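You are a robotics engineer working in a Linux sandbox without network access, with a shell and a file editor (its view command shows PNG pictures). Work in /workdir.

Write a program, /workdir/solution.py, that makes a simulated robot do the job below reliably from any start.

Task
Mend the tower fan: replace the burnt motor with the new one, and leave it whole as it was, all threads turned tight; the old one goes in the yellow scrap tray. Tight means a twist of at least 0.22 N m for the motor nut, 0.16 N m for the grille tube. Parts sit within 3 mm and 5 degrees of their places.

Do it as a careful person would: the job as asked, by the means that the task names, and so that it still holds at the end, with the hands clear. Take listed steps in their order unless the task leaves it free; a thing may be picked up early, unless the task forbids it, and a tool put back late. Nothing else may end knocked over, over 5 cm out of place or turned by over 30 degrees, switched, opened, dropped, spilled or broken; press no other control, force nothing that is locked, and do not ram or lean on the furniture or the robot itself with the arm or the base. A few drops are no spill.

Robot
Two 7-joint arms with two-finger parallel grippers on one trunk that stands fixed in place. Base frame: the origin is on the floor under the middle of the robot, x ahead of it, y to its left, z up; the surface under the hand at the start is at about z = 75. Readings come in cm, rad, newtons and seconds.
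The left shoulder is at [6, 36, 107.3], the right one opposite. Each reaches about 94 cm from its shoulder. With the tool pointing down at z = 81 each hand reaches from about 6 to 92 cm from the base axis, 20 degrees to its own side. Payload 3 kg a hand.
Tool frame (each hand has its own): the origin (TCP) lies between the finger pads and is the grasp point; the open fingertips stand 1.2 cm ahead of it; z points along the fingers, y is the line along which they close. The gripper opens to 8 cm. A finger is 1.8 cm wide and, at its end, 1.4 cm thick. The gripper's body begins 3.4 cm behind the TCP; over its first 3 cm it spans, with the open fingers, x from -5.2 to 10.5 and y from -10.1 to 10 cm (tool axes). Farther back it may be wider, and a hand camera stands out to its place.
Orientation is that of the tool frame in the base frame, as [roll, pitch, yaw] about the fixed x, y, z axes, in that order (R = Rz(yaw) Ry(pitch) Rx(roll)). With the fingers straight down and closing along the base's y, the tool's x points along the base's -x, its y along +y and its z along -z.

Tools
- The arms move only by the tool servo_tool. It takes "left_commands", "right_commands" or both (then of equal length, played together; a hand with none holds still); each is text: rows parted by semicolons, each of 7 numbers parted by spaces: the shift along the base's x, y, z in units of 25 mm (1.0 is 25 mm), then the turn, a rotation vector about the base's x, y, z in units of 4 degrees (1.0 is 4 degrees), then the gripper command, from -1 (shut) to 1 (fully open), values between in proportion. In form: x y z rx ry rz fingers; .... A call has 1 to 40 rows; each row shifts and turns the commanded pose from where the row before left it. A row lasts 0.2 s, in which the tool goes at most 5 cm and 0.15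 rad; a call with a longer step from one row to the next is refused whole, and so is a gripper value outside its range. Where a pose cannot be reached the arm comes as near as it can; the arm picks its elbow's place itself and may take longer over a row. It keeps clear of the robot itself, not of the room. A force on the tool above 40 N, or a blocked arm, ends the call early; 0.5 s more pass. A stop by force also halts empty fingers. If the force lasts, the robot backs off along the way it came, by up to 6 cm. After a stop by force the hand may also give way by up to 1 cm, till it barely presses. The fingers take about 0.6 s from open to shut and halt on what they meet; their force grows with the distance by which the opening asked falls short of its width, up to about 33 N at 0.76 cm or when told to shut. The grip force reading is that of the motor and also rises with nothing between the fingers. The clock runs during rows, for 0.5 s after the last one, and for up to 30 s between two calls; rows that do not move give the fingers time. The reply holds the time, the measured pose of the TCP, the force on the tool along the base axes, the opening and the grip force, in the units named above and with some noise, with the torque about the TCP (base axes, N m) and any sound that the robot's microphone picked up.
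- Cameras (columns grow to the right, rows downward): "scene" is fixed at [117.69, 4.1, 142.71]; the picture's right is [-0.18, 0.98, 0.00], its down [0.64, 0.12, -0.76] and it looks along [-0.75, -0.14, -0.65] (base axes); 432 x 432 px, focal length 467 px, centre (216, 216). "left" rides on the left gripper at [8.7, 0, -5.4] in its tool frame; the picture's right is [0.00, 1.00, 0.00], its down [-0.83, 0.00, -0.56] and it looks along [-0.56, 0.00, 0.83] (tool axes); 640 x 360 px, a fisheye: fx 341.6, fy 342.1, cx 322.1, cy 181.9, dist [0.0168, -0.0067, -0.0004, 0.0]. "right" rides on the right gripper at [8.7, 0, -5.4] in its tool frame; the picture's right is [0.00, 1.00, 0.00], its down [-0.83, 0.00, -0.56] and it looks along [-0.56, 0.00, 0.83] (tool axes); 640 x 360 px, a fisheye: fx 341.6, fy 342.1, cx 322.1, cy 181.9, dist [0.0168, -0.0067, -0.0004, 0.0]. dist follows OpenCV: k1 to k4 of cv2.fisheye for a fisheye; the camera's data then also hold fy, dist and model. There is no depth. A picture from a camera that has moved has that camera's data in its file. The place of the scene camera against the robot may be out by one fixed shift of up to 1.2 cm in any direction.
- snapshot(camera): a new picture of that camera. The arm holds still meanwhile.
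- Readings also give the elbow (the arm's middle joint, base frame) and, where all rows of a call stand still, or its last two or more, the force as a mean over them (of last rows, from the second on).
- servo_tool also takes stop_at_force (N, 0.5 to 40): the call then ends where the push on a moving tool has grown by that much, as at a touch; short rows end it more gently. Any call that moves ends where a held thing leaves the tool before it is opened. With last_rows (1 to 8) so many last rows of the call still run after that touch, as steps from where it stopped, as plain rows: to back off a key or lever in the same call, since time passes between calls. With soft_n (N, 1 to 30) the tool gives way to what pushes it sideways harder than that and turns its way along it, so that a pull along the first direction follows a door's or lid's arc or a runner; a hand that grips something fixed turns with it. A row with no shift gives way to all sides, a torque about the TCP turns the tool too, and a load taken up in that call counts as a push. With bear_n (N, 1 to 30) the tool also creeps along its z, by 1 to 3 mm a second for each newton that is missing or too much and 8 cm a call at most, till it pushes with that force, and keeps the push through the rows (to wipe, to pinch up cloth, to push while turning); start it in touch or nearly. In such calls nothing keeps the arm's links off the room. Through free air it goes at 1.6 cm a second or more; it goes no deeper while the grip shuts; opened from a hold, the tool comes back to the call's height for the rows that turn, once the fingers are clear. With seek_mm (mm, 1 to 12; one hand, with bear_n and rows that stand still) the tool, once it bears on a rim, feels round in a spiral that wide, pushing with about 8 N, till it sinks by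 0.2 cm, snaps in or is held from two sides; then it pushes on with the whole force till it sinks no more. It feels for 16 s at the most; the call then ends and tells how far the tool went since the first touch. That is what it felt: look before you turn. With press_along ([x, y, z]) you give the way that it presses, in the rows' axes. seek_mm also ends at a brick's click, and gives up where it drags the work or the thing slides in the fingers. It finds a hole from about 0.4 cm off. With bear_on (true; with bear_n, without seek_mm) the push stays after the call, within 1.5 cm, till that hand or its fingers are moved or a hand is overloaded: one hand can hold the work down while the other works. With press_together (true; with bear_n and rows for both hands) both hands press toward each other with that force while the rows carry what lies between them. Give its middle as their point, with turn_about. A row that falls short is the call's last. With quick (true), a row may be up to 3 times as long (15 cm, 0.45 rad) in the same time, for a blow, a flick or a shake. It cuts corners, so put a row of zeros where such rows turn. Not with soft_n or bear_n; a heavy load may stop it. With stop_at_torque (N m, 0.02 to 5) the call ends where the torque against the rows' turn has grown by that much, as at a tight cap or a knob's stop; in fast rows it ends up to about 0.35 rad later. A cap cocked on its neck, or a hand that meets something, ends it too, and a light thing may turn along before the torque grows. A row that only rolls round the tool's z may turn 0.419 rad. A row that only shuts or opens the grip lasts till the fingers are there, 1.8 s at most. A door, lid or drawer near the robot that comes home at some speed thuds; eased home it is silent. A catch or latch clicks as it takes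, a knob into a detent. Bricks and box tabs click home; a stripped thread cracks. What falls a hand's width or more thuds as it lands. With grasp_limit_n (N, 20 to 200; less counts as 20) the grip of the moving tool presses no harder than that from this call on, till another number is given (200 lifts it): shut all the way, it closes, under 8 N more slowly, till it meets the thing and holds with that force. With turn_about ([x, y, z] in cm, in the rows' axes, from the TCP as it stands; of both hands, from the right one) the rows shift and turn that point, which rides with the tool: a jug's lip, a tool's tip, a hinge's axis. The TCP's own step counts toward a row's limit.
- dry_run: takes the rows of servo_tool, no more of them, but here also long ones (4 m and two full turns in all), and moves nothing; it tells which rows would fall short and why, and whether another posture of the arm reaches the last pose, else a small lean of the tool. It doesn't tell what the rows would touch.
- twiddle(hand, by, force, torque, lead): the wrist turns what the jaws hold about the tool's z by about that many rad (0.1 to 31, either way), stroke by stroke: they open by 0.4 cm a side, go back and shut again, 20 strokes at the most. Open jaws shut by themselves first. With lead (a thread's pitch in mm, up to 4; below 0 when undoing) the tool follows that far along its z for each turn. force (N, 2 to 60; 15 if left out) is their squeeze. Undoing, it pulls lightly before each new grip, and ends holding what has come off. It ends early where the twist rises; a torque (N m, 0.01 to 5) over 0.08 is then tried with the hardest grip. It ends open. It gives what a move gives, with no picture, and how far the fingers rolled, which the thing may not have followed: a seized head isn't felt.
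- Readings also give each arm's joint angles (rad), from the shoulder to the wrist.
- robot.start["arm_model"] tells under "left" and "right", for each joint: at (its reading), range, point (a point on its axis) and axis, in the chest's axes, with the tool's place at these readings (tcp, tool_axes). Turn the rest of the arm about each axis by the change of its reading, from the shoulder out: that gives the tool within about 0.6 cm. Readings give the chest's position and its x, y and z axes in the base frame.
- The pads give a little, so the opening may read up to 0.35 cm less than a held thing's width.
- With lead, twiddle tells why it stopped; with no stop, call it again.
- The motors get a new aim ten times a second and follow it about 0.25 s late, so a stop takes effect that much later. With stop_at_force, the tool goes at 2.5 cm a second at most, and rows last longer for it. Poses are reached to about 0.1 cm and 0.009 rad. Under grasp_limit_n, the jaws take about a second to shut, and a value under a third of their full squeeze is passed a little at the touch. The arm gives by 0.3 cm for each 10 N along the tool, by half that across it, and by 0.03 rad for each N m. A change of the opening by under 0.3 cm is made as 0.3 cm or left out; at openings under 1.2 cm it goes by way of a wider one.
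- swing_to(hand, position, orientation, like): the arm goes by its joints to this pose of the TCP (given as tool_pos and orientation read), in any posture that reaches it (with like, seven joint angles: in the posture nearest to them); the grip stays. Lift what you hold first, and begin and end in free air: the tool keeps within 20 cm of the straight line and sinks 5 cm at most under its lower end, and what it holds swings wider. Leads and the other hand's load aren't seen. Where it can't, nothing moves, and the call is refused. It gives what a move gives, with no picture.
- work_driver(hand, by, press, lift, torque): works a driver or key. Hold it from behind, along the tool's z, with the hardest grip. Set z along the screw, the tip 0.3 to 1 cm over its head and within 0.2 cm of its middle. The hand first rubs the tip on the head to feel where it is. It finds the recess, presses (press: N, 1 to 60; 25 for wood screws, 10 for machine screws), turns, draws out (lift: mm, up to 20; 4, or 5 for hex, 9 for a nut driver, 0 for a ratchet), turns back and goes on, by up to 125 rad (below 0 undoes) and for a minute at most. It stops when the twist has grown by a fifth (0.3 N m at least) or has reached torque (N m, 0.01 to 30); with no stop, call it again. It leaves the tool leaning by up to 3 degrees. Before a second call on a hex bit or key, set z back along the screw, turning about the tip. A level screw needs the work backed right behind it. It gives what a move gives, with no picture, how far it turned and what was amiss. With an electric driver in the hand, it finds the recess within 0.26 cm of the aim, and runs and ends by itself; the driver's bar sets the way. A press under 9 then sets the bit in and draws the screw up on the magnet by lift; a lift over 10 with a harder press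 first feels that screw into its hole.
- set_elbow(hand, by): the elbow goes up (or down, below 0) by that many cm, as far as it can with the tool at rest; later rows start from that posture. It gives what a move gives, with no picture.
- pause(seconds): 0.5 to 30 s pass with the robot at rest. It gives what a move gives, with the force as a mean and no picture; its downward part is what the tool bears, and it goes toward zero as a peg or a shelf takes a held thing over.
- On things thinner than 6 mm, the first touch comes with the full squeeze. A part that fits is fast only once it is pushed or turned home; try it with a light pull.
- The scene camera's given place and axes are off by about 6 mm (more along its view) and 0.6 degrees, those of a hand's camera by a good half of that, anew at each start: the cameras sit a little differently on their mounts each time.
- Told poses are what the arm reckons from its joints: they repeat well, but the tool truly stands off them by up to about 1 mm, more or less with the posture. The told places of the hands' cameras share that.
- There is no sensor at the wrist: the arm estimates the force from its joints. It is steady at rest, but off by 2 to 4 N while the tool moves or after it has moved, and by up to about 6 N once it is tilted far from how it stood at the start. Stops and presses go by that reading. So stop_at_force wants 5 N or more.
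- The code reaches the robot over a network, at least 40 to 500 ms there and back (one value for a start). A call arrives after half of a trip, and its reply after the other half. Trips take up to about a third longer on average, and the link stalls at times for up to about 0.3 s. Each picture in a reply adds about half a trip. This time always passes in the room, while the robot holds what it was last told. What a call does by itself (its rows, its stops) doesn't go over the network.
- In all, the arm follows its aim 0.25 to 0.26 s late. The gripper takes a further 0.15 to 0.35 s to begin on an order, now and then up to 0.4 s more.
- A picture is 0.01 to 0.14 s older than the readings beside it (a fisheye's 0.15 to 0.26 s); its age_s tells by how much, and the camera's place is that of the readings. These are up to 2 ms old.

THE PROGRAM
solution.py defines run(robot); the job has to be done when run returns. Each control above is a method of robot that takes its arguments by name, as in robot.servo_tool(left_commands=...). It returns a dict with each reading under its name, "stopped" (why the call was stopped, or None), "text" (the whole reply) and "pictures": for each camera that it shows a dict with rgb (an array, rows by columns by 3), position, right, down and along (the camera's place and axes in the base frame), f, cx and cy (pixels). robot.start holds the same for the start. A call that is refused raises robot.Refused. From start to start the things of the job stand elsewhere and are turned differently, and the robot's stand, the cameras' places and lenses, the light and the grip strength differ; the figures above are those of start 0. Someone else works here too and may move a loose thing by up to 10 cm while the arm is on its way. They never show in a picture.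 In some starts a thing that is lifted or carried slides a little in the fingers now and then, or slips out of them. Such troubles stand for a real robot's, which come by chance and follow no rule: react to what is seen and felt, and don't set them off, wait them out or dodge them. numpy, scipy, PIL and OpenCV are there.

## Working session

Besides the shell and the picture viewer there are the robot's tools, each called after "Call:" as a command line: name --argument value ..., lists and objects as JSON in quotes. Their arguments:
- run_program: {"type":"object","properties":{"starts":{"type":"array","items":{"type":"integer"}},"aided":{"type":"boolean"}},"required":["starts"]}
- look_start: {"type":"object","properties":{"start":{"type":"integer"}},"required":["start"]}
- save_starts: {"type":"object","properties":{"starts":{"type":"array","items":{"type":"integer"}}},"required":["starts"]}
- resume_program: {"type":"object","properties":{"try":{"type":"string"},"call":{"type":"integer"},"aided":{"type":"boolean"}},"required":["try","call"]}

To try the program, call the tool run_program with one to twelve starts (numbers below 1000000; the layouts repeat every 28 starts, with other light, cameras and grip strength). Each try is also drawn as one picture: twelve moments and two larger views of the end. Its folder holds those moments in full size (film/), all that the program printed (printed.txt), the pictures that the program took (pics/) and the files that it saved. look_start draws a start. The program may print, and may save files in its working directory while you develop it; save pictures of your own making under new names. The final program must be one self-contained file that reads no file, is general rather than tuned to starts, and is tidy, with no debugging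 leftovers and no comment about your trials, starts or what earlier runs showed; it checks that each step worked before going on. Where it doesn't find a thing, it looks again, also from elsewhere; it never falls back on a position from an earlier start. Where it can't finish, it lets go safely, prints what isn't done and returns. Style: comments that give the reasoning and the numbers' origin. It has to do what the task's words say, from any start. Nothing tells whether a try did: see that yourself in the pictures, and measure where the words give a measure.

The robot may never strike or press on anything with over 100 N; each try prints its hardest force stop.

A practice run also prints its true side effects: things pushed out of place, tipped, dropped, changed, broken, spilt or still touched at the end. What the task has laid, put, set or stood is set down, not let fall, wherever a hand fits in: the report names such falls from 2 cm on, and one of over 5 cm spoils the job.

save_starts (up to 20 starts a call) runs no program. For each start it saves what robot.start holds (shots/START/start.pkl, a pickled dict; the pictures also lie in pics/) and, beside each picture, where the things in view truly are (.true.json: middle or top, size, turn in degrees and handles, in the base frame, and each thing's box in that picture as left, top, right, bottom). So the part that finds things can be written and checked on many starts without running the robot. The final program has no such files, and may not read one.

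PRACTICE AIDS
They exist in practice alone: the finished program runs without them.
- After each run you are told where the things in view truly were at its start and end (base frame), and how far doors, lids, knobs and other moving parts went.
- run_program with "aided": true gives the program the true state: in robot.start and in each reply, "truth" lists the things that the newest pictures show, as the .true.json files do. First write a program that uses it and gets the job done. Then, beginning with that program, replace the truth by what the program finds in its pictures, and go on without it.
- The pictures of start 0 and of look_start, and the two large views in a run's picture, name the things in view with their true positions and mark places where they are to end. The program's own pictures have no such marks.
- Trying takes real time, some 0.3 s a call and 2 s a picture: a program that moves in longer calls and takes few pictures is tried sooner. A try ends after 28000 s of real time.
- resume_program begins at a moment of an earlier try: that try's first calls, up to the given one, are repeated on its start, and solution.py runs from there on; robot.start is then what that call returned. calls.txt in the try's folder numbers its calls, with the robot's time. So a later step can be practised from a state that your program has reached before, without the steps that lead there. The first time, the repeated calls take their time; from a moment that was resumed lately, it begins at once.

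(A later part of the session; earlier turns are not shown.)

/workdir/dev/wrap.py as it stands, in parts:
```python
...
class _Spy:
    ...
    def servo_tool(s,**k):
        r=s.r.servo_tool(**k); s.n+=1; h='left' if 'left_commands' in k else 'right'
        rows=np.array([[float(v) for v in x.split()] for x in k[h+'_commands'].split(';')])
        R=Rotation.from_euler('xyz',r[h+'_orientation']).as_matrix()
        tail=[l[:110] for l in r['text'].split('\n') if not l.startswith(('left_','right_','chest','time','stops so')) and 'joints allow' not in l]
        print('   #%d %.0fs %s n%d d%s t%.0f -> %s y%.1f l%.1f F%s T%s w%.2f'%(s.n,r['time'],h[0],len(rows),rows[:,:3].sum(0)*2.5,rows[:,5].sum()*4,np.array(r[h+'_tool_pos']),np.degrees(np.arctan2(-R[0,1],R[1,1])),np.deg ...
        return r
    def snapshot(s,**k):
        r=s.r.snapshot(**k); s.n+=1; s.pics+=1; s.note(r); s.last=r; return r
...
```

```bash
cd /workdir && cut -c1-260 runs/023_start2/printed.txt | sed -n 1,120p
```

```text
finding the fan, the new motor and the tray
   #1 5s r n7 d[-10.45  -9.65   0.06] t10 -> [ 41.99 -29.91 114.29] y9.7 l0.1 F[-0.8 -1.2  1.1] T[ 0.34 -0.07 -0.2 ] w8.01 
   #2 8s l n15 d[ 23.35 -16.87  -8.47] t71 -> [ 74.04  12.4  107.87] y70.6 l-0.1 F[-1.7  0.5  0.4] T[-0.11 -0.33 -0.16] w8.01 
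   #3 look 
   #4 14s l n21 d[-0.29  0.16 -7.97] t-90 -> [73.79 12.51 99.9 ] y-18.7 l0.2 F[-1.4  0.   0.9] T[-0.01 -0.19 -0.25] w8.01 
   #5 look 
   #6 19s l n21 d[ 0.36 -0.28  8.  ] t-91 -> [ 74.03  12.25 107.88] y-109.3 l-0.1 F[ 0.4 -0.6 -0.1] T[ 0.01  0.02 -0.27] w8.01 
   #7 look 
   #8 25s l n21 d[-0.07 -0.5  -7.98] t-90 -> [74.1  11.78 99.97] y160.3 l0.1 F[0.2 0.5 0.9] T[-0.04 -0.13 -0.33] w8.01 
   #9 look 
      calibrated left [ 0.32 -0.24 -0.39 -0.06  0.05 -0.02] err[-0.07  0.04  0.  ] tilt0 yaw-81.0
bringing the grille tube to the table
   #10 26s l n1 d[0. 0. 0.] t0 -> [74.1  11.77 99.98] y160.3 l0.1 F[0.2 0.5 0.9] T[-0.05 -0.13 -0.33] w7.39 
   #11 34s l n36 d[-0.27  0.37 -3.98] t180 -> [73.75 12.15 95.95] y-19.5 l-11.8 F[ 0.  -2.5  0.5] T[ 0.15  0.   -0.16] w7.39 
   #12 look 
      sight base [73.75 12.16 75.  ] e0.99 c0.99 err[-0.15  0.06  0.  ] tilt0 yaw-81.0
      sight grille tube [73.82 12.14 77.61] e0.87 c0.87 err[-0.08  0.04  0.01] tilt0 yaw-81.0
   #13 36s l n3 d[ 0.07 -0.01  0.05] t0 -> [73.86 12.14 96.06] y-19.5 l-12.3 F[ 0.8 -1.6 -0.2] T[-0.01  0.07 -0.17] w7.39 
   #14 40s l n13 d[-0.04  0.   -5.74] t0 -> [73.83 12.12 90.22] y-19.5 l-12.3 F[ 1.2 -2.3  2.7] T[ 0.04  0.09 -0.15] w7.39 stop_at_force=8 
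   #15 40s l n1 d[0. 0. 0.] t0 -> [73.83 12.12 90.24] y-19.5 l-12.3 F[ 1.3 -2.4  2.7] T[ 0.05  0.1  -0.15] w7.39 
   #16 42s l n6 d[0. 0. 0.] t-121 -> [73.83 12.12 90.27] y-140.7 l-11.9 F[-1.4 -0.1  0. ] T[-0.07 -0.15 -0.15] w7.39 
   #17 44s l n1 d[0. 0. 0.] t0 -> [73.85 12.03 90.21] y-140.3 l-12.0 F[-1.3 -0.4  0.6] T[-0.02 -0.19 -0.17] w5.66 
   #18 46s l n6 d[0. 0. 0.] t0 -> [73.85 12.03 90.2 ] y-140.2 l-11.7 F[-1.1  1.7 17.8] T[ 0.08 -0.04 -0.2 ] w5.63 bear_n=18 
   #19 50s l n18 d[0. 0. 0.] t216 -> [73.89 12.07 90.29] y75.6 l-12.5 F[-4.1  5.2 21.6] T[ 0.21  0.1  -0.16] w5.63 bear_n=18 
   #20 52s l n1 d[0. 0. 0.] t0 -> [73.88 12.08 90.29] y75.6 l-12.4 F[-0.2 -0.1 -0.8] T[ 0.08 -0.01 -0.16] w7.42 
   #21 55s l n10 d[0. 0. 0.] t-216 -> [73.87 12.2  89.92] y-140.2 l-11.3 F[-3.8  4.4 17.5] T[ 0.37 -0.4  -0.15] w7.42 
   #22 57s l n1 d[0. 0. 0.] t0 -> [73.97 12.07 89.86] y-140.4 l-11.4 F[ 5.   2.1 15.2] T[ 0.16 -0.03 -0.09] w5.66 
   #23 61s l n18 d[0. 0. 0.] t216 -> [73.89 11.92 90.04] y75.6 l-11.7 F[-0.8 -1.6  8.6] T[-0.16  0.33 -0.19] w5.66 bear_n=8 
   #24 63s l n1 d[0. 0. 0.] t0 -> [73.89 11.93 90.06] y75.5 l-11.6 F[ 0.3 -1.2 -1. ] T[ 0.    0.1  -0.17] w7.48 
   #25 66s l n10 d[0. 0. 0.] t-216 -> [73.83 12.16 89.92] y-140.5 l-11.5 F[-4.3  3.2 11.4] T[ 0.14 -0.41 -0.04] w7.48 
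   #26 67s l n1 d[0. 0. 0.] t0 -> [73.81 11.98 89.91] y-140.3 l-11.8 F[ 1.4 -0.3 10.5] T[-0.05  0.09 -0.1 ] w5.60 
   #27 72s l n18 d[0. 0. 0.] t216 -> [73.85 12.06 90.07] y75.6 l-12.0 F[-0.3 -0.4 10.1] T[ 0.02  0.22 -0.16] w5.60 bear_n=8 
   #28 74s l n1 d[0. 0. 0.] t0 -> [73.84 12.07 90.08] y75.6 l-12.0 F[ 1.1 -1.4 -0.3] T[-0.03  0.02 -0.16] w7.39 
   #29 76s l n10 d[0. 0. 0.] t-216 -> [73.85 12.1  89.92] y-140.7 l-11.8 F[-2.4  1.8  9.6] T[ 0.18 -0.24  0.03] w7.39 
   #30 78s l n1 d[0. 0. 0.] t0 -> [73.85 12.01 89.9 ] y-140.2 l-11.8 F[ 0.3 -0.7  8.2] T[ 0.11 -0.14 -0.12] w5.66 
   #31 82s l n18 d[0. 0. 0.] t216 -> [73.82 12.03 90.06] y75.5 l-11.8 F[-1.1  2.7  9.7] T[-0.13  0.04 -0.2 ] w5.66 bear_n=8 
   #32 84s l n1 d[0. 0. 0.] t0 -> [73.81 12.01 90.07] y75.5 l-11.8 F[ 0.   0.4 -0.6] T[-0.15 -0.08 -0.21] w7.48 
   #33 87s l n10 d[0. 0. 0.] t-216 -> [73.83 12.15 89.9 ] y-140.5 l-11.6 F[-2.4  2.4  8.3] T[ 0.2  -0.34 -0.19] w7.48 
   #34 88s l n1 d[0. 0. 0.] t0 -> [73.87 12.04 89.9 ] y-140.5 l-11.8 F[ 1.3 -2.2  7.9] T[ 0.37  0.04 -0.32] w5.68 
   #35 93s l n19 d[0. 0. 0.] t216 -> [73.8  11.97 90.07] y75.9 l-12.0 F[-1.8 -0.1  8.1] T[-0.1   0.09 -0.23] w5.68 bear_n=8 
   #36 95s l n7 d[0.  0.  1.6] t0 -> [73.74 11.99 91.09] y75.9 l-12.0 F[ 1.1  0.8 -7.9] T[-0.13  0.01 -0.27] w5.68 stop_at_force=15 
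   #37 look 
again: the base came up with the grille tube
   #38 98s l n6 d[ 0.    0.   -1.07] t0 -> [73.8  12.03 90.11] y75.9 l-12.0 F[-0.5 -0.6 -4.9] T[-0.11 -0.03 -0.27] w5.68 stop_at_force=6 stopped in row 6 (left hand): the force on the tool changed by as much as was asked; the commanded pose now li
   #39 99s l n1 d[0. 0. 0.] t0 -> [73.81 12.03 90.13] y75.9 l-12.0 F[-0.4  0.7 -0.5] T[-0.24 -0.11 -0.26] w7.39 
   #40 101s l n8 d[0.   0.   5.87] t0 -> [73.77 12.04 95.94] y75.9 l-12.0 F[ 0.7 -2.2 -1.8] T[-0.03  0.09 -0.33] w7.39 
   #41 102s l n1 d[0. 0. 0.] t0 -> [73.77 12.04 95.93] y75.9 l-12.0 F[ 0.7 -2.1 -1.8] T[-0.03  0.09 -0.32] w7.39 
   #42 107s l n19 d[-0.02  0.12  0.07] t-95 -> [73.8  12.15 95.95] y-19.1 l-11.8 F[ 0.5 -1.5 -0.3] T[ 0.07  0.15 -0.25] w7.39 
   #43 look 
      sight base [73.68 12.25 75.  ] e1.00 c0.99 err[-0.22  0.05  0.  ] tilt0 yaw-82.0
      sight grille tube [73.75 12.24 77.8 ] e0.89 c0.88 err[-0.15  0.04  0.  ] tilt0 yaw163.0
   #44 109s l n3 d[-0.05  0.09  0.05] t-0 -> [73.74 12.26 96.01] y-19.7 l-11.9 F[-0.5 -0.9  0. ] T[ 0.    0.02 -0.17] w7.39 
   #45 112s l n12 d[ 0.01 -0.02 -5.49] t0 -> [73.77 12.25 90.52] y-19.6 l-12.4 F[-1.5  0.1  2.1] T[-0.07 -0.02 -0.21] w7.39 stop_at_force=8 
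   #46 113s l n1 d[0. 0. 0.] t0 -> [73.78 12.26 90.53] y-19.6 l-12.4 F[-1.6  0.1  2.1] T[-0.08 -0.02 -0.21] w7.39 
   #47 114s l n4 d[0. 0. 0.] t-85 -> [73.74 12.29 90.53] y-105.0 l-12.2 F[-1.  -1.3  1.2] T[ 0.01 -0.1  -0.24] w7.39 
   #48 116s l n1 d[0. 0. 0.] t0 -> [73.78 12.27 90.53] y-104.6 l-12.1 F[ 1.9 -2.1 -0.3] T[ 0.03 -0.06 -0.29] w5.71 
   #49 118s l n6 d[0. 0. 0.] t0 -> [73.86 12.24 90.52] y-104.5 l-12.1 F[ 0.8  2.8 16.7] T[-0.07  0.17 -0.33] w5.71 bear_n=18 
   #50 122s l n16 d[0. 0. 0.] t180 -> [73.79 11.98 90.63] y75.4 l-12.5 F[-3.8  2.8 21.5] T[-0.04  0.11 -0.36] w5.71 bear_n=18 
   #51 124s l n1 d[0. 0. 0.] t0 -> [73.9  11.98 90.59] y75.4 l-12.4 F[-1.1  0.8  0.9] T[-0.25 -0.15 -0.31] w7.39 
   #52 126s l n9 d[0. 0. 0.] t-180 -> [73.8  12.24 90.14] y-104.3 l-11.7 F[-4.1  1.3 11.3] T[ 0.29 -0.18 -0.14] w7.39 
   #53 128s l n1 d[0. 0. 0.] t0 -> [73.88 12.21 90.1 ] y-104.3 l-12.1 F[ 0.3  2.9 11.1] T[-0.13 -0.05 -0.04] w5.60 
   #54 132s l n15 d[0. 0. 0.] t180 -> [73.8  12.01 90.23] y75.8 l-12.2 F[ 1.1 -1.7  7.2] T[ 0.03  0.18 -0.15] w5.60 bear_n=8 
   #55 134s l n7 d[0.  0.  1.6] t0 -> [73.67 12.09 91.23] y76.0 l-12.2 F[-0.2  0.2 -9.3] T[-0.06  0.04 -0.19] w5.60 stop_at_force=15 
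   #56 look 
again: the base came up with the grille tube
   #57 136s l n6 d[ 0.    0.   -1.21] t0 -> [73.76 12.11 90.26] y76.0 l-12.2 F[-1.1 -0.5 -5.3] T[-0.24 -0.18 -0.25] w5.60 stop_at_force=6 stopped in row 6 (left hand): the force on the tool changed by as much as was asked; the commanded pose now li
   #58 137s l n1 d[0. 0. 0.] t0 -> [73.76 12.1  90.28] y76.0 l-12.2 F[-1.3 -1.2  0.1] T[ 0.04 -0.15 -0.2 ] w7.42 
   #59 139s l n7 d[0.   0.   5.72] t0 -> [73.74 12.12 95.99] y76.0 l-12.2 F[ 0.2  0.4 -1.9] T[-0.19 -0.02 -0.12] w7.42 
   #60 140s l n1 d[0. 0. 0.] t0 -> [73.74 12.11 95.98] y76.0 l-12.2 F[ 0.1  0.3 -2. ] T[-0.18 -0.03 -0.12] w7.42 
   #61 145s l n19 d[-0.06  0.14  0.02] t-95 -> [73.74 12.21 96.01] y-19.1 l-12.1 F[ 1.2 -3.4 -0.9] T[ 0.12  0.15 -0.08] w7.42 
   #62 look 
      sight base [73.68 12.31 75.  ] e1.00 c1.00 err[-0.22  0.01  0.  ] tilt0 yaw-82.0
      sight grille tube [73.76 12.3  77.94] e0.86 c0.86 err[-0.14  0.   -0.06] tilt0 yaw-5.0
   #63 147s l n3 d[ 0.02  0.09 -0.01] t-0 -> [73.77 12.31 96.  ] y-19.6 l-12.2 F[ 0.2 -1.5 -1.2] T[-0.13  0.   -0.11] w7.42 
   #64 150s l n12 d[-0.01 -0.01 -5.35] t0 -> [73.78 12.31 90.56] y-19.6 l-12.1 F[ 0.  -0.8  0.1] T[ 0.1   0.03 -0.18] w7.42 stop_at_force=8 
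   #65 151s l n1 d[0. 0. 0.] t0 -> [73.78 12.31 90.58] y-19.6 l-12.2 F[-0.1 -0.8  0. ] T[ 0.1   0.02 -0.18] w7.42 
   #66 152s l n4 d[0. 0. 0.] t-85 -> [73.73 12.33 90.62] y-104.9 l-11.8 F[-0.8 -2.  -0.2] T[ 0.12 -0.05 -0.18] w7.42 
   #67 153s l n2 d[ 0.    0.   -0.15] t0 -> [73.81 12.33 90.49] y-104.4 l-11.9 F[0.7 0.3 0.5] T[-0.11  0.06 -0.3 ] w7.42 
   #68 155s l n1 d[0. 0. 0.] t0 -> [73.86 12.33 90.47] y-104.4 l-11.9 F[ 1.9 -1.4  0.5] T[-0.05 -0.02 -0.31] w5.63 
   #69 157s l n6 d[0. 0. 0.] t0 -> [73.87 12.33 90.47] y-104.4 l-11.9 F[-1.1  4.  16.5] T[-0.03  0.33 -0.34] w5.63 bear_n=18 
   #70 161s l n16 d[0. 0. 0.] t180 -> [73.82 12.05 90.54] y75.7 l-12.2 F[-3.6  1.9 19.5] T[-0.17  0.3  -0.12] w5.63 bear_n=18 
   #71 163s l n1 d[0. 0. 0.] t0 -> [73.91 12.04 90.56] y75.7 l-12.2 F[-1.1  0.7 -1.2] T[-0.28 -0.09 -0.18] w7.42 
   #72 165s l n9 d[0. 0. 0.] t-180 -> [73.86 12.33 90.23] y-104.2 l-11.3 F[-6.7  2.3 15. ] T[ 0.33 -0.43 -0.05] w7.42 
   #73 167s l n1 d[0. 0. 0.] t0 -> [73.91 12.28 90.24] y-103.9 l-11.9 F[-1.1  1.9 11.5] T[ 0.27 -0.2  -0.15] w5.66 
   #74 171s l n15 d[0. 0. 0.] t180 -> [73.84 12.03 90.37] y75.5 l-11.8 F[-1.1 -3.3  8.5] T[ 0.07  0.   -0.34] w5.66 bear_n=8 
   #75 173s l n7 d[0.  0.  1.6] t0 -> [73.73 12.21 91.37] y75.7 l-11.9 F[ 0.  -0.5 -8. ] T[-0.13  0.09 -0.17] w5.66 stop_at_force=15 
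   #76 look 
again: the base came up with the grille tube
   #77 175s l n7 d[ 0.    0.   -1.35] t0 -> [73.8  12.17 90.37] y75.7 l-11.8 F[-0.4 -1.  -5.6] T[-0.08 -0.15 -0.27] w5.66 stop_at_force=6 stopped in row 7 (left hand): the force on the tool changed by as much as was asked; the commanded pose now li
   #78 176s l n1 d[0. 0. 0.] t0 -> [73.81 12.17 90.4 ] y75.7 l-11.8 F[-1.  -0.6 -1. ] T[-0.08 -0.09 -0.25] w7.45 
   #79 178s l n7 d[0.  0.  5.6] t0 -> [73.77 12.23 96.03] y75.7 l-11.8 F[ 0.3  1.2 -2.9] T[-0.23 -0.11 -0.24] w7.45 
   #80 180s l n1 d[0. 0. 0.] t0 -> [73.77 12.23 96.03] y75.7 l-11.8 F[ 0.4  1.1 -2.9] T[-0.22 -0.09 -0.23] w7.45 
   #81 184s l n19 d[-0.09  0.08 -0.03] t-95 -> [73.65 12.29 96.  ] y-19.4 l-12.0 F[ 1.8 -1.7 -1.2] T[-0.1   0.3  -0.19] w7.45 
   #82 look 
      sight base [73.7  12.44 75.  ] e0.94 c0.99 err[-0.2   0.04  0.  ] tilt0 yaw-81.0
      sight grille tube [73.77 12.41 78.12] e0.96 c0.87 err[-0.13  0.01  0.02] tilt0 yaw-179.0
   #83 186s l n3 d[0.12 0.12 0.  ] t0 -> [73.8  12.5  95.99] y-19.3 l-12.0 F[-1.3 -2.6 -0.4] T[ 0.16 -0.04 -0.17] w7.45 
   #84 189s l n12 d[-0.03 -0.09 -5.15] t0 -> [73.75 12.31 90.86] y-19.3 l-12.0 F[ 0.9 -1.1  0.3] T[-0.14  0.17 -0.13] w7.45 stop_at_force=8 
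   #85 190s l n1 d[0. 0. 0.] t0 -> [73.75 12.32 90.87] y-19.3 l-12.0 F[ 0.9 -1.1  0.3] T[-0.13  0.16 -0.13] w7.45 
   #86 191s l n4 d[0. 0. 0.] t-85 -> [73.73 12.25 90.94] y-104.5 l-12.1 F[-0.9 -0.8 -0.6] T[-0.11 -0.18 -0.14] w7.45 
   #87 192s l n2 d[ 0.    0.   -0.47] t0 -> [73.8  12.32 90.42] y-104.0 l-12.0 F[ 0.6 -0.7  1.8] T[ 0.07 -0.12 -0.17] w7.45 
   #88 194s l n1 d[0. 0. 0.] t0 -> [73.82 12.32 90.42] y-104.1 l-12.0 F[ 0.9 -0.7  3.6] T[-0.04 -0.11 -0.16] w5.66 
   #89 196s l n6 d[0. 0. 0.] t0 -> [73.84 12.3  90.42] y-104.0 l-11.9 F[-2.2  3.4 17.5] T[ 0.04  0.07 -0.18] w5.66 bear_n=18 
   #90 200s l n15 d[0. 0. 0.] t180 -> [73.86 12.26 90.46] y75.5 l-12.3 F[-2.8  3.3 20.4] T[ 0.04  0.5  -0.39] w5.66 bear_n=18 
   #91 202s l n1 d[0. 0. 0.] t0 -> [73.8  12.32 90.49] y75.5 l-12.2 F[-0.5  0.1  1.5] T[-0.21  0.07 -0.33] w7.45 
   #92 205s l n9 d[0. 0. 0.] t-180 -> [73.89 12.33 90.41] y-104.3 l-11.3 F[-6.1  3.3 17.1] T[ 0.46 -0.27 -0.14] w7.45 
   #93 207s l n1 d[0. 0. 0.] t0 -> [73.95 12.43 90.36] y-104.2 l-11.8 F[-7.1  5.5 17.2] T[ 0.13 -0.1  -0.13] w5.71 
   #94 210s l n15 d[0. 0. 0.] t180 -> [73.83 12.06 90.48] y75.6 l-12.1 F[-0.3 -2.2  8.9] T[-0.01  0.24 -0.01] w5.71 bear_n=8 
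   #95 213s l n7 d[0.  0.  1.6] t0 -> [73.81 12.27 91.43] y75.7 l-11.6 F[-0.8 -2.1 -3.4] T[-0.37 -0.12 -0.22] w5.71 stop_at_force=15 
   #96 look 
      held grille tube change [-0.8   0.01  0.07] -2.8deg e0.76 c0.92 fit err[ 0.01  0.32 -0.47] tilt1 yaw5.0 nominal err[-0.11 -0.19 -0.57] tilt1 yaw5.0
again: the grille tube slid in the fingers
   #97 215s l n8 d[ 0.    0.   -1.53] t0 -> [73.82 12.21 90.53] y75.6 l-11.8 F[ 0.2 -3.2 -0.7] T[-0.03 -0.11 -0.13] w5.71 stop_at_force=6 stopped in row 7 (left hand): the force on the tool changed by as much as was asked; the commanded pose now li
   #98 217s l n1 d[0. 0. 0.] t0 -> [73.75 12.25 90.51] y75.6 l-12.2 F[-0.4  0.5 -1. ] T[-0.1  -0.06 -0.1 ] w7.39 
   #99 219s l n7 d[0.   0.   5.49] t0 -> [73.77 12.26 96.01] y75.6 l-12.2 F[-0.6 -1.9 -1.8] T[ 0.15 -0.1  -0.2 ] w7.39 
   #100 220s l n1 d[0. 0. 0.] t0 -> [73.77 12.26 96.  ] y75.6 l-12.2 F[-0.5 -2.  -1.9] T[ 0.15 -0.09 -0.2 ] w7.39 
   #101 224s l n19 d[-0.07  0.18  0.  ] t-95 -> [73.76 12.39 96.06] y-19.1 l-12.0 F[ 1.2 -0.6 -1.1] T[-0.07  0.16 -0.24] w7.39 
   #102 look 
      sight base [73.8  12.35 75.  ] e0.95 c0.99 err[-0.2   0.05  0.  ] tilt0 yaw-79.0
      sight grille tube [73.87 12.33 78.18] e0.90 c0.86 err[-0.13  0.03 -0.02] tilt0 yaw5.0
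```

View /workdir/runs/023_start2/film.png

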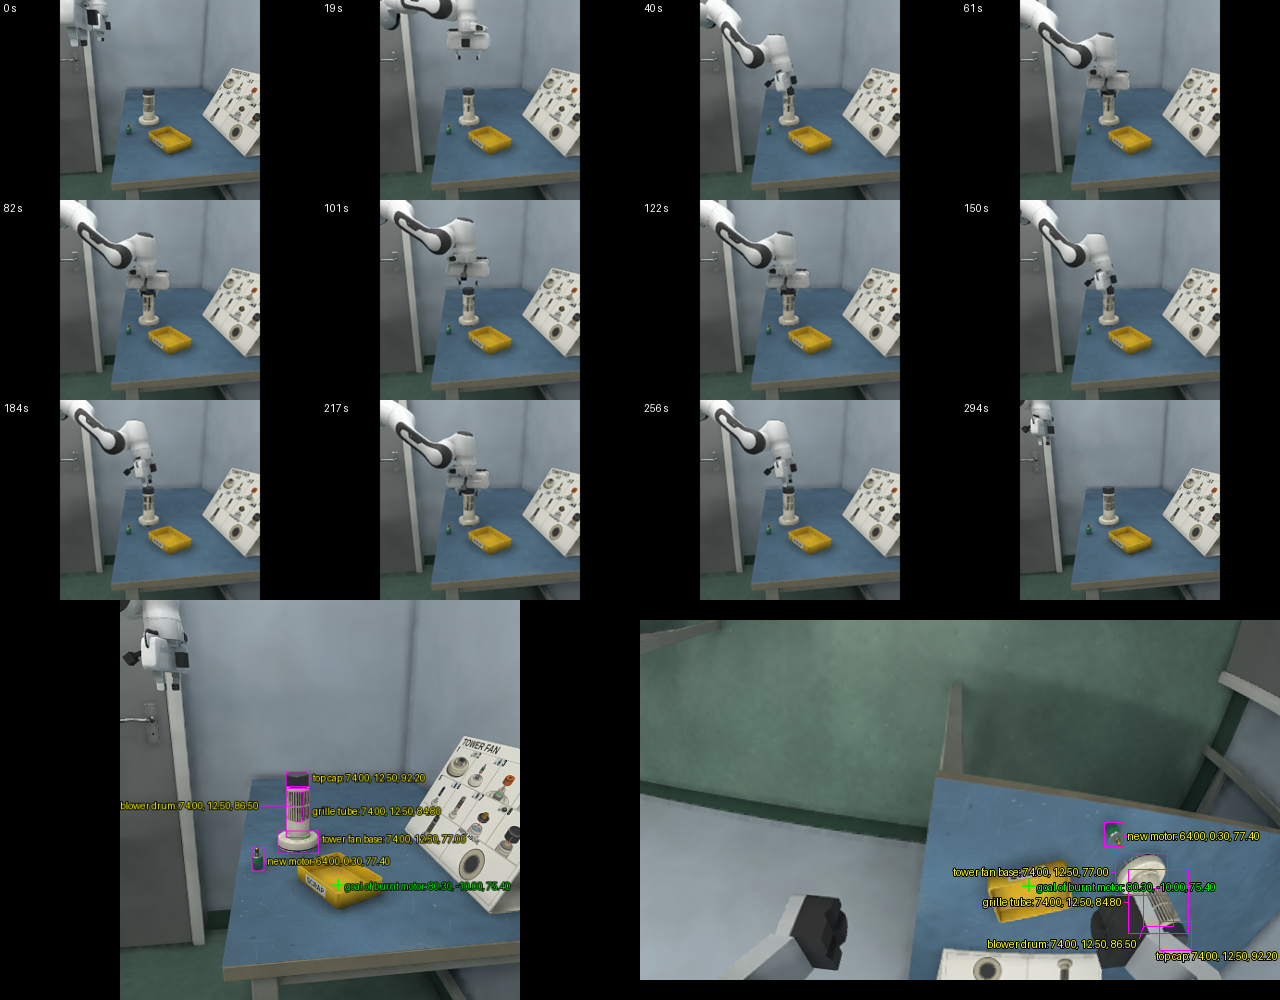

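```bash
cd /workdir && cat > solution.py <<'E'
import time
def run(robot):
    t0=time.time(); print('begin',time.strftime('%H:%M:%S'))
    for i in range(3):
        t=time.time(); r=robot.servo_tool(left_commands=';'.join(['0 0 %f 0 0 0 1'%(0.02*(-1)**i)]*25)); print('move',r['time'],time.time()-t)
    t=time.time(); r=robot.snapshot(camera='left'); print('pic',time.time()-t)
    print('end',time.strftime('%H:%M:%S'),time.time()-t0)
E
```

```text
(no output)
```

Call:
run_program --starts '[0,1,2,3,4,5,6,7,8,9,10,11]' --aided true

```text
start 0: the program ran to its end; ended at 17 s after 4 calls; force stops 0; side effects: none; picture: runs/024_start0/film.png
truly, at the start (base frame, cm): tower fan base middle [74.4, -12.4, 77.0], turned 161.0 degrees; new motor middle [50.3, 11.0, 77.4], turned 161.0 degrees; blower drum middle [74.4, -12.4, 86.5], turned 161.0 degrees; grille tube middle [74.4, -12.4, 84.2], turned 161.0 degrees; top cap middle [74.4, -12.4, 91.5], turned 161.0 degrees; yellow scrap tray top [45.3, -7.2, 75.4], turned -153.0 degrees; tower fan leaflet middle [61.6, -33.8, 88.3], turned 173.0 degrees
truly, at the end (base frame, cm): tower fan base middle [74.4, -12.4, 77.0], turned 161.0 degrees; new motor middle [50.3, 11.0, 77.4], turned 161.0 degrees; blower drum middle [74.4, -12.4, 86.5], turned 161.0 degrees; grille tube middle [74.4, -12.4, 84.2], turned 161.0 degrees; top cap middle [74.4, -12.4, 91.5], turned 161.0 degrees; yellow scrap tray top [45.3, -7.2, 75.4], turned -153.0 degrees; tower fan leaflet middle [61.6, -33.8, 88.3], turned 173.0 degrees
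begin 02:35:17
move 5.6 4.533705234527588
move 11.2 5.467076778411865
move 16.8 4.905607223510742
pic 2.825213670730591
end 02:35:35 17.73181676864624

start 1: the program ran to its end; ended at 17 s after 4 calls; force stops 0; side effects: none; picture: runs/024_start1/film.png
truly, at the start (base frame, cm): tower fan base middle [74.3, 4.8, 77.0], turned -137.0 degrees; new motor middle [68.3, 20.1, 77.4], turned -168.0 degrees; blower drum middle [74.3, 4.8, 86.5], turned -137.0 degrees; grille tube middle [74.3, 4.8, 84.2], turned -137.0 degrees; top cap middle [74.3, 4.8, 91.5], turned -137.0 degrees; yellow scrap tray top [54.6, 0.3, 75.4], turned -122.0 degrees; yellow scrap tray middle [54.6, 0.3, 76.7], turned -122.0 degrees
truly, at the end (base frame, cm): tower fan base middle [74.3, 4.8, 77.0], turned -137.0 degrees; new motor middle [68.3, 20.1, 77.4], turned -168.0 degrees; blower drum middle [74.3, 4.8, 86.5], turned -137.0 degrees; grille tube middle [74.3, 4.8, 84.2], turned -137.0 degrees; top cap middle [74.3, 4.8, 91.5], turned -137.0 degrees; yellow scrap tray top [54.6, 0.3, 75.4], turned -122.0 degrees; yellow scrap tray middle [54.6, 0.3, 76.7], turned -122.0 degrees
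begin 02:35:16
move 5.6 3.6135196685791016
move 11.2 5.372623682022095
move 16.8 4.321951389312744
pic 2.244065046310425
end 02:35:32 15.552347183227539

start 2: the program ran to its end; ended at 17 s after 4 calls; force stops 0; side effects: none; picture: runs/024_start2/film.png
truly, at the start (base frame, cm): tower fan base middle [73.9, 12.1, 77.0], turned -81.0 degrees; new motor middle [64.0, 0.3, 77.4], turned 99.0 degrees; blower drum middle [73.9, 12.1, 86.5], turned -81.0 degrees; grille tube middle [73.9, 12.1, 84.2], turned -81.0 degrees; top cap middle [73.9, 12.1, 91.5], turned -81.0 degrees; yellow scrap tray top [80.3, -10.0, 75.4], turned -64.0 degrees
truly, at the end (base frame, cm): tower fan base middle [73.9, 12.1, 77.0], turned -81.0 degrees; new motor middle [64.0, 0.3, 77.4], turned 99.0 degrees; blower drum middle [73.9, 12.1, 86.5], turned -81.0 degrees; grille tube middle [73.9, 12.1, 84.2], turned -81.0 degrees; top cap middle [73.9, 12.1, 91.5], turned -81.0 degrees; yellow scrap tray top [80.3, -10.0, 75.4], turned -64.0 degrees
begin 02:36:19
move 5.6 4.553275108337402
move 11.3 4.975850343704224
move 17.1 5.127201318740845
pic 2.5342936515808105
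end 02:36:37 17.190826892852783

start 3: the program ran to its end; ended at 17 s after 4 calls; force stops 0; side effects: none; picture: runs/024_start3/film.png
truly, at the start (base frame, cm): tower fan base middle [77.0, 13.6, 77.0], turned -151.0 degrees; new motor middle [63.4, 12.8, 77.4], turned 68.0 degrees; blower drum middle [77.0, 13.6, 86.5], turned -151.0 degrees; grille tube middle [77.0, 13.6, 84.2], turned -151.0 degrees; top cap middle [77.0, 13.6, 91.5], turned -151.0 degrees; yellow scrap tray top [59.5, -8.2, 75.4], turned -170.0 degrees; yellow scrap tray middle [59.5, -8.2, 76.7], turned -170.0 degrees
truly, at the end (base frame, cm): tower fan base middle [77.0, 13.6, 77.0], turned -151.0 degrees; new motor middle [63.4, 12.8, 77.4], turned 68.0 degrees; blower drum middle [77.0, 13.6, 86.5], turned -151.0 degrees; grille tube middle [77.0, 13.6, 84.2], turned -151.0 degrees; top cap middle [77.0, 13.6, 91.5], turned -151.0 degrees; yellow scrap tray top [59.5, -8.2, 75.4], turned -170.0 degrees; yellow scrap tray middle [59.5, -8.2, 76.7], turned -170.0 degrees
begin 02:35:47
move 5.6 4.307792901992798
move 11.3 5.199404954910278
move 16.9 5.266303777694702
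pic 2.4392871856689453
end 02:36:04 17.213001012802124

start 4: the program ran to its end; ended at 18 s after 4 calls; force stops 0; side effects: none; picture: runs/024_start4/film.png
truly, at the start (base frame, cm): tower fan base middle [73.5, 18.3, 77.0], turned -117.0 degrees; new motor middle [65.1, 27.5, 77.4], turned 106.0 degrees; blower drum middle [73.5, 18.3, 86.5], turned -117.0 degrees; grille tube middle [73.5, 18.3, 84.2], turned -117.0 degrees; top cap middle [73.5, 18.3, 91.5], turned -117.0 degrees; yellow scrap tray top [66.0, -9.6, 75.4], turned -107.0 degrees; yellow scrap tray middle [66.0, -9.6, 76.7], turned -107.0 degrees
truly, at the end (base frame, cm): tower fan base middle [73.5, 18.3, 77.0], turned -117.0 degrees; new motor middle [65.1, 27.5, 77.4], turned 106.0 degrees; blower drum middle [73.5, 18.3, 86.5], turned -117.0 degrees; grille tube middle [73.5, 18.3, 84.2], turned -117.0 degrees; top cap middle [73.5, 18.3, 91.5], turned -117.0 degrees; yellow scrap tray top [66.0, -9.6, 75.4], turned -107.0 degrees; yellow scrap tray middle [66.0, -9.6, 76.7], turned -107.0 degrees
begin 02:36:19
move 5.7 4.703893184661865
move 11.4 5.020746469497681
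move 17.2 5.235603094100952
pic 2.469808578491211
end 02:36:37 17.430269956588745

start 5: the program ran to its end; ended at 17 s after 4 calls; force stops 0; side effects: none; picture: runs/024_start5/film.png
truly, at the start (base frame, cm): tower fan base middle [77.6, 14.5, 77.0], turned -130.0 degrees; new motor middle [68.7, 3.0, 77.4], turned 144.0 degrees; blower drum middle [77.6, 14.5, 86.5], turned -130.0 degrees; grille tube middle [77.6, 14.5, 84.2], turned -130.0 degrees; top cap middle [77.6, 14.5, 91.5], turned -130.0 degrees; yellow scrap tray top [78.2, -18.7, 75.4], turned 116.0 degrees; yellow scrap tray middle [78.2, -18.7, 76.7], turned 116.0 degrees
truly, at the end (base frame, cm): tower fan base middle [77.6, 14.5, 77.0], turned -130.0 degrees; new motor middle [68.7, 3.0, 77.4], turned 144.0 degrees; blower drum middle [77.6, 14.5, 86.5], turned -130.0 degrees; grille tube middle [77.6, 14.5, 84.2], turned -130.0 degrees; top cap middle [77.6, 14.5, 91.5], turned -130.0 degrees; yellow scrap tray top [78.2, -18.7, 75.4], turned 116.0 degrees; yellow scrap tray middle [78.2, -18.7, 76.7], turned 116.0 degrees
begin 02:36:20
move 5.6 4.449294567108154
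move 11.1 5.555659294128418
move 16.7 5.516170978546143
pic 2.2153961658477783
end 02:36:37 17.736754894256592

start 6: the program ran to its end; ended at 18 s after 4 calls; force stops 0; side effects: none; picture: runs/024_start6/film.png
truly, at the start (base frame, cm): tower fan base middle [75.0, 11.3, 77.0], turned -54.0 degrees; new motor middle [61.0, -18.0, 77.4], turned -4.0 degrees; blower drum middle [75.0, 11.3, 86.5], turned -54.0 degrees; grille tube middle [75.0, 11.3, 84.2], turned -54.0 degrees; top cap middle [75.0, 11.3, 91.5], turned -54.0 degrees; yellow scrap tray top [73.8, -11.4, 75.4], turned 49.0 degrees; yellow scrap tray middle [73.8, -11.4, 76.7], turned 49.0 degrees
truly, at the end (base frame, cm): tower fan base middle [75.0, 11.3, 77.0], turned -54.0 degrees; new motor middle [61.0, -18.0, 77.4], turned -4.0 degrees; blower drum middle [75.0, 11.3, 86.5], turned -54.0 degrees; grille tube middle [75.0, 11.3, 84.2], turned -54.0 degrees; top cap middle [75.0, 11.3, 91.5], turned -54.0 degrees; yellow scrap tray top [73.8, -11.4, 75.4], turned 49.0 degrees; yellow scrap tray middle [73.8, -11.4, 76.7], turned 49.0 degrees
begin 02:35:16
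move 5.6 4.139563322067261
move 11.4 5.257972717285156
move 17.1 4.534511089324951
pic 2.5677008628845215
end 02:35:33 16.499959230422974

start 7: the program ran to its end; ended at 17 s after 4 calls; force stops 0; side effects: none; picture: runs/024_start7/film.png
truly, at the start (base frame, cm): tower fan base middle [76.5, 12.2, 77.0], turned -33.0 degrees; new motor middle [85.0, 1.5, 77.4], turned 45.0 degrees; blower drum middle [76.5, 12.2, 86.5], turned -33.0 degrees; grille tube middle [76.5, 12.2, 84.2], turned -33.0 degrees; top cap middle [76.5, 12.2, 91.5], turned -33.0 degrees; yellow scrap tray top [77.6, -12.9, 75.4], turned -110.0 degrees; yellow scrap tray middle [77.6, -12.9, 76.7], turned -110.0 degrees
truly, at the end (base frame, cm): tower fan base middle [76.5, 12.2, 77.0], turned -33.0 degrees; new motor middle [85.0, 1.5, 77.4], turned 45.0 degrees; blower drum middle [76.5, 12.2, 86.5], turned -33.0 degrees; grille tube middle [76.5, 12.2, 84.2], turned -33.0 degrees; top cap middle [76.5, 12.2, 91.5], turned -33.0 degrees; yellow scrap tray top [77.6, -12.9, 75.4], turned -110.0 degrees; yellow scrap tray middle [77.6, -12.9, 76.7], turned -110.0 degrees
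begin 02:35:48
move 5.5 4.425095081329346
move 11.1 5.650938987731934
move 16.7 4.7700035572052
pic 4.083603143692017
end 02:36:07 18.92981505393982

start 8: the program ran to its end; ended at 17 s after 4 calls; force stops 0; side effects: none; picture: runs/024_start8/film.png
truly, at the start (base frame, cm): tower fan base middle [79.2, 10.0, 77.0], turned -129.0 degrees; new motor middle [62.0, -7.7, 77.4], turned -3.0 degrees; blower drum middle [79.2, 10.0, 86.5], turned -129.0 degrees; grille tube middle [79.2, 10.0, 84.2], turned -129.0 degrees; top cap middle [79.2, 10.0, 91.5], turned -129.0 degrees; yellow scrap tray top [82.2, -25.3, 75.4], turned -81.0 degrees
truly, at the end (base frame, cm): tower fan base middle [79.2, 10.0, 77.0], turned -129.0 degrees; new motor middle [62.0, -7.7, 77.4], turned -3.0 degrees; blower drum middle [79.2, 10.0, 86.5], turned -129.0 degrees; grille tube middle [79.2, 10.0, 84.2], turned -129.0 degrees; top cap middle [79.2, 10.0, 91.5], turned -129.0 degrees; yellow scrap tray top [82.2, -25.3, 75.4], turned -81.0 degrees
begin 02:35:47
move 5.6 4.171872615814209
move 11.2 5.409751892089844
move 16.8 5.190417766571045
pic 2.3046553134918213
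end 02:36:04 17.07692551612854

start 9: the program ran to its end; ended at 17 s after 4 calls; force stops 0; side effects: none; picture: runs/024_start9/film.png
truly, at the start (base frame, cm): tower fan base middle [79.2, 10.6, 77.0], turned -96.0 degrees; new motor middle [78.3, -5.4, 77.4], turned -17.0 degrees; blower drum middle [79.2, 10.6, 86.5], turned -96.0 degrees; grille tube middle [79.2, 10.6, 84.2], turned -96.0 degrees; top cap middle [79.2, 10.6, 91.5], turned -96.0 degrees; yellow scrap tray top [79.8, -19.7, 75.4], turned -121.0 degrees; yellow scrap tray middle [79.8, -19.7, 76.7], turned -121.0 degrees
truly, at the end (base frame, cm): tower fan base middle [79.2, 10.6, 77.0], turned -96.0 degrees; new motor middle [78.3, -5.4, 77.4], turned -17.0 degrees; blower drum middle [79.2, 10.6, 86.5], turned -96.0 degrees; grille tube middle [79.2, 10.6, 84.2], turned -96.0 degrees; top cap middle [79.2, 10.6, 91.5], turned -96.0 degrees; yellow scrap tray top [79.8, -19.7, 75.4], turned -121.0 degrees; yellow scrap tray middle [79.8, -19.7, 76.7], turned -121.0 degrees
begin 02:36:21
move 5.6 4.68194055557251
move 11.2 5.094562768936157
move 16.9 5.089065313339233
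pic 2.2408127784729004
end 02:36:38 17.106585025787354

start 10: the program ran to its end; ended at 17 s after 4 calls; force stops 0; side effects: none; picture: runs/024_start10/film.png
truly, at the start (base frame, cm): tower fan base middle [66.3, 15.4, 77.0], turned -149.0 degrees; new motor middle [88.3, 5.5, 77.4], turned -74.0 degrees; blower drum middle [66.3, 15.4, 86.5], turned -149.0 degrees; grille tube middle [66.3, 15.4, 84.2], turned -149.0 degrees; top cap middle [66.3, 15.4, 91.5], turned -149.0 degrees; yellow scrap tray top [77.4, -6.9, 75.4], turned -46.0 degrees; yellow scrap tray middle [77.4, -6.9, 76.7], turned -46.0 degrees
truly, at the end (base frame, cm): tower fan base middle [66.3, 15.4, 77.0], turned -149.0 degrees; new motor middle [88.3, 5.5, 77.4], turned -74.0 degrees; blower drum middle [66.3, 15.4, 86.5], turned -149.0 degrees; grille tube middle [66.3, 15.4, 84.2], turned -149.0 degrees; top cap middle [66.3, 15.4, 91.5], turned -149.0 degrees; yellow scrap tray top [77.4, -6.9, 75.4], turned -46.0 degrees; yellow scrap tray middle [77.4, -6.9, 76.7], turned -46.0 degrees
begin 02:35:49
move 5.6 4.187118768692017
move 11.2 5.673861026763916
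move 16.7 4.846950531005859
pic 3.172532558441162
end 02:36:07 17.880650997161865

start 11: the program ran to its end; ended at 17 s after 4 calls; force stops 0; side effects: none; picture: runs/024_start11/film.png
truly, at the start (base frame, cm): tower fan base middle [72.9, 6.4, 77.0], turned -121.0 degrees; new motor middle [60.0, -0.1, 77.4], turned 125.0 degrees; blower drum middle [72.9, 6.4, 86.5], turned -121.0 degrees; grille tube middle [72.9, 6.4, 84.2], turned -121.0 degrees; top cap middle [72.9, 6.4, 91.5], turned -121.0 degrees; yellow scrap tray top [68.3, -12.5, 75.4], turned -102.0 degrees; yellow scrap tray middle [68.3, -12.5, 76.7], turned -102.0 degrees
truly, at the end (base frame, cm): tower fan base middle [72.9, 6.4, 77.0], turned -121.0 degrees; new motor middle [60.0, -0.1, 77.4], turned 125.0 degrees; blower drum middle [72.9, 6.4, 86.5], turned -121.0 degrees; grille tube middle [72.9, 6.4, 84.2], turned -121.0 degrees; top cap middle [72.9, 6.4, 91.5], turned -121.0 degrees; yellow scrap tray top [68.3, -12.5, 75.4], turned -102.0 degrees; yellow scrap tray middle [68.3, -12.5, 76.7], turned -102.0 degrees
begin 02:35:16
move 5.6 4.778815507888794
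move 11.3 4.935477256774902
move 17.0 4.189260959625244
pic 3.39642333984375
end 02:35:34 17.30019235610962
```

```bash
cd /workdir; for d in $(ls -d runs/* | tail -12); do echo $d $(cat $d/printed.txt | tr '\n' ' ' | cut -c1-250); done
```

```text
runs/024_start0 begin 02:35:17 move 5.6 4.533705234527588 move 11.2 5.467076778411865 move 16.8 4.905607223510742 pic 2.825213670730591 end 02:35:35 17.73181676864624
runs/024_start1 begin 02:35:16 move 5.6 3.6135196685791016 move 11.2 5.372623682022095 move 16.8 4.321951389312744 pic 2.244065046310425 end 02:35:32 15.552347183227539
runs/024_start10 begin 02:35:49 move 5.6 4.187118768692017 move 11.2 5.673861026763916 move 16.7 4.846950531005859 pic 3.172532558441162 end 02:36:07 17.880650997161865
runs/024_start11 begin 02:35:16 move 5.6 4.778815507888794 move 11.3 4.935477256774902 move 17.0 4.189260959625244 pic 3.39642333984375 end 02:35:34 17.30019235610962
runs/024_start2 begin 02:36:19 move 5.6 4.553275108337402 move 11.3 4.975850343704224 move 17.1 5.127201318740845 pic 2.5342936515808105 end 02:36:37 17.190826892852783
runs/024_start3 begin 02:35:47 move 5.6 4.307792901992798 move 11.3 5.199404954910278 move 16.9 5.266303777694702 pic 2.4392871856689453 end 02:36:04 17.213001012802124
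runs/024_start4 begin 02:36:19 move 5.7 4.703893184661865 move 11.4 5.020746469497681 move 17.2 5.235603094100952 pic 2.469808578491211 end 02:36:37 17.430269956588745
runs/024_start5 begin 02:36:20 move 5.6 4.449294567108154 move 11.1 5.555659294128418 move 16.7 5.516170978546143 pic 2.2153961658477783 end 02:36:37 17.736754894256592
runs/024_start6 begin 02:35:16 move 5.6 4.139563322067261 move 11.4 5.257972717285156 move 17.1 4.534511089324951 pic 2.5677008628845215 end 02:35:33 16.499959230422974
runs/024_start7 begin 02:35:48 move 5.5 4.425095081329346 move 11.1 5.650938987731934 move 16.7 4.7700035572052 pic 4.083603143692017 end 02:36:07 18.92981505393982
runs/024_start8 begin 02:35:47 move 5.6 4.171872615814209 move 11.2 5.409751892089844 move 16.8 5.190417766571045 pic 2.3046553134918213 end 02:36:04 17.07692551612854
runs/024_start9 begin 02:36:21 move 5.6 4.68194055557251 move 11.2 5.094562768936157 move 16.9 5.089065313339233 pic 2.2408127784729004 end 02:36:38 17.106585025787354
```

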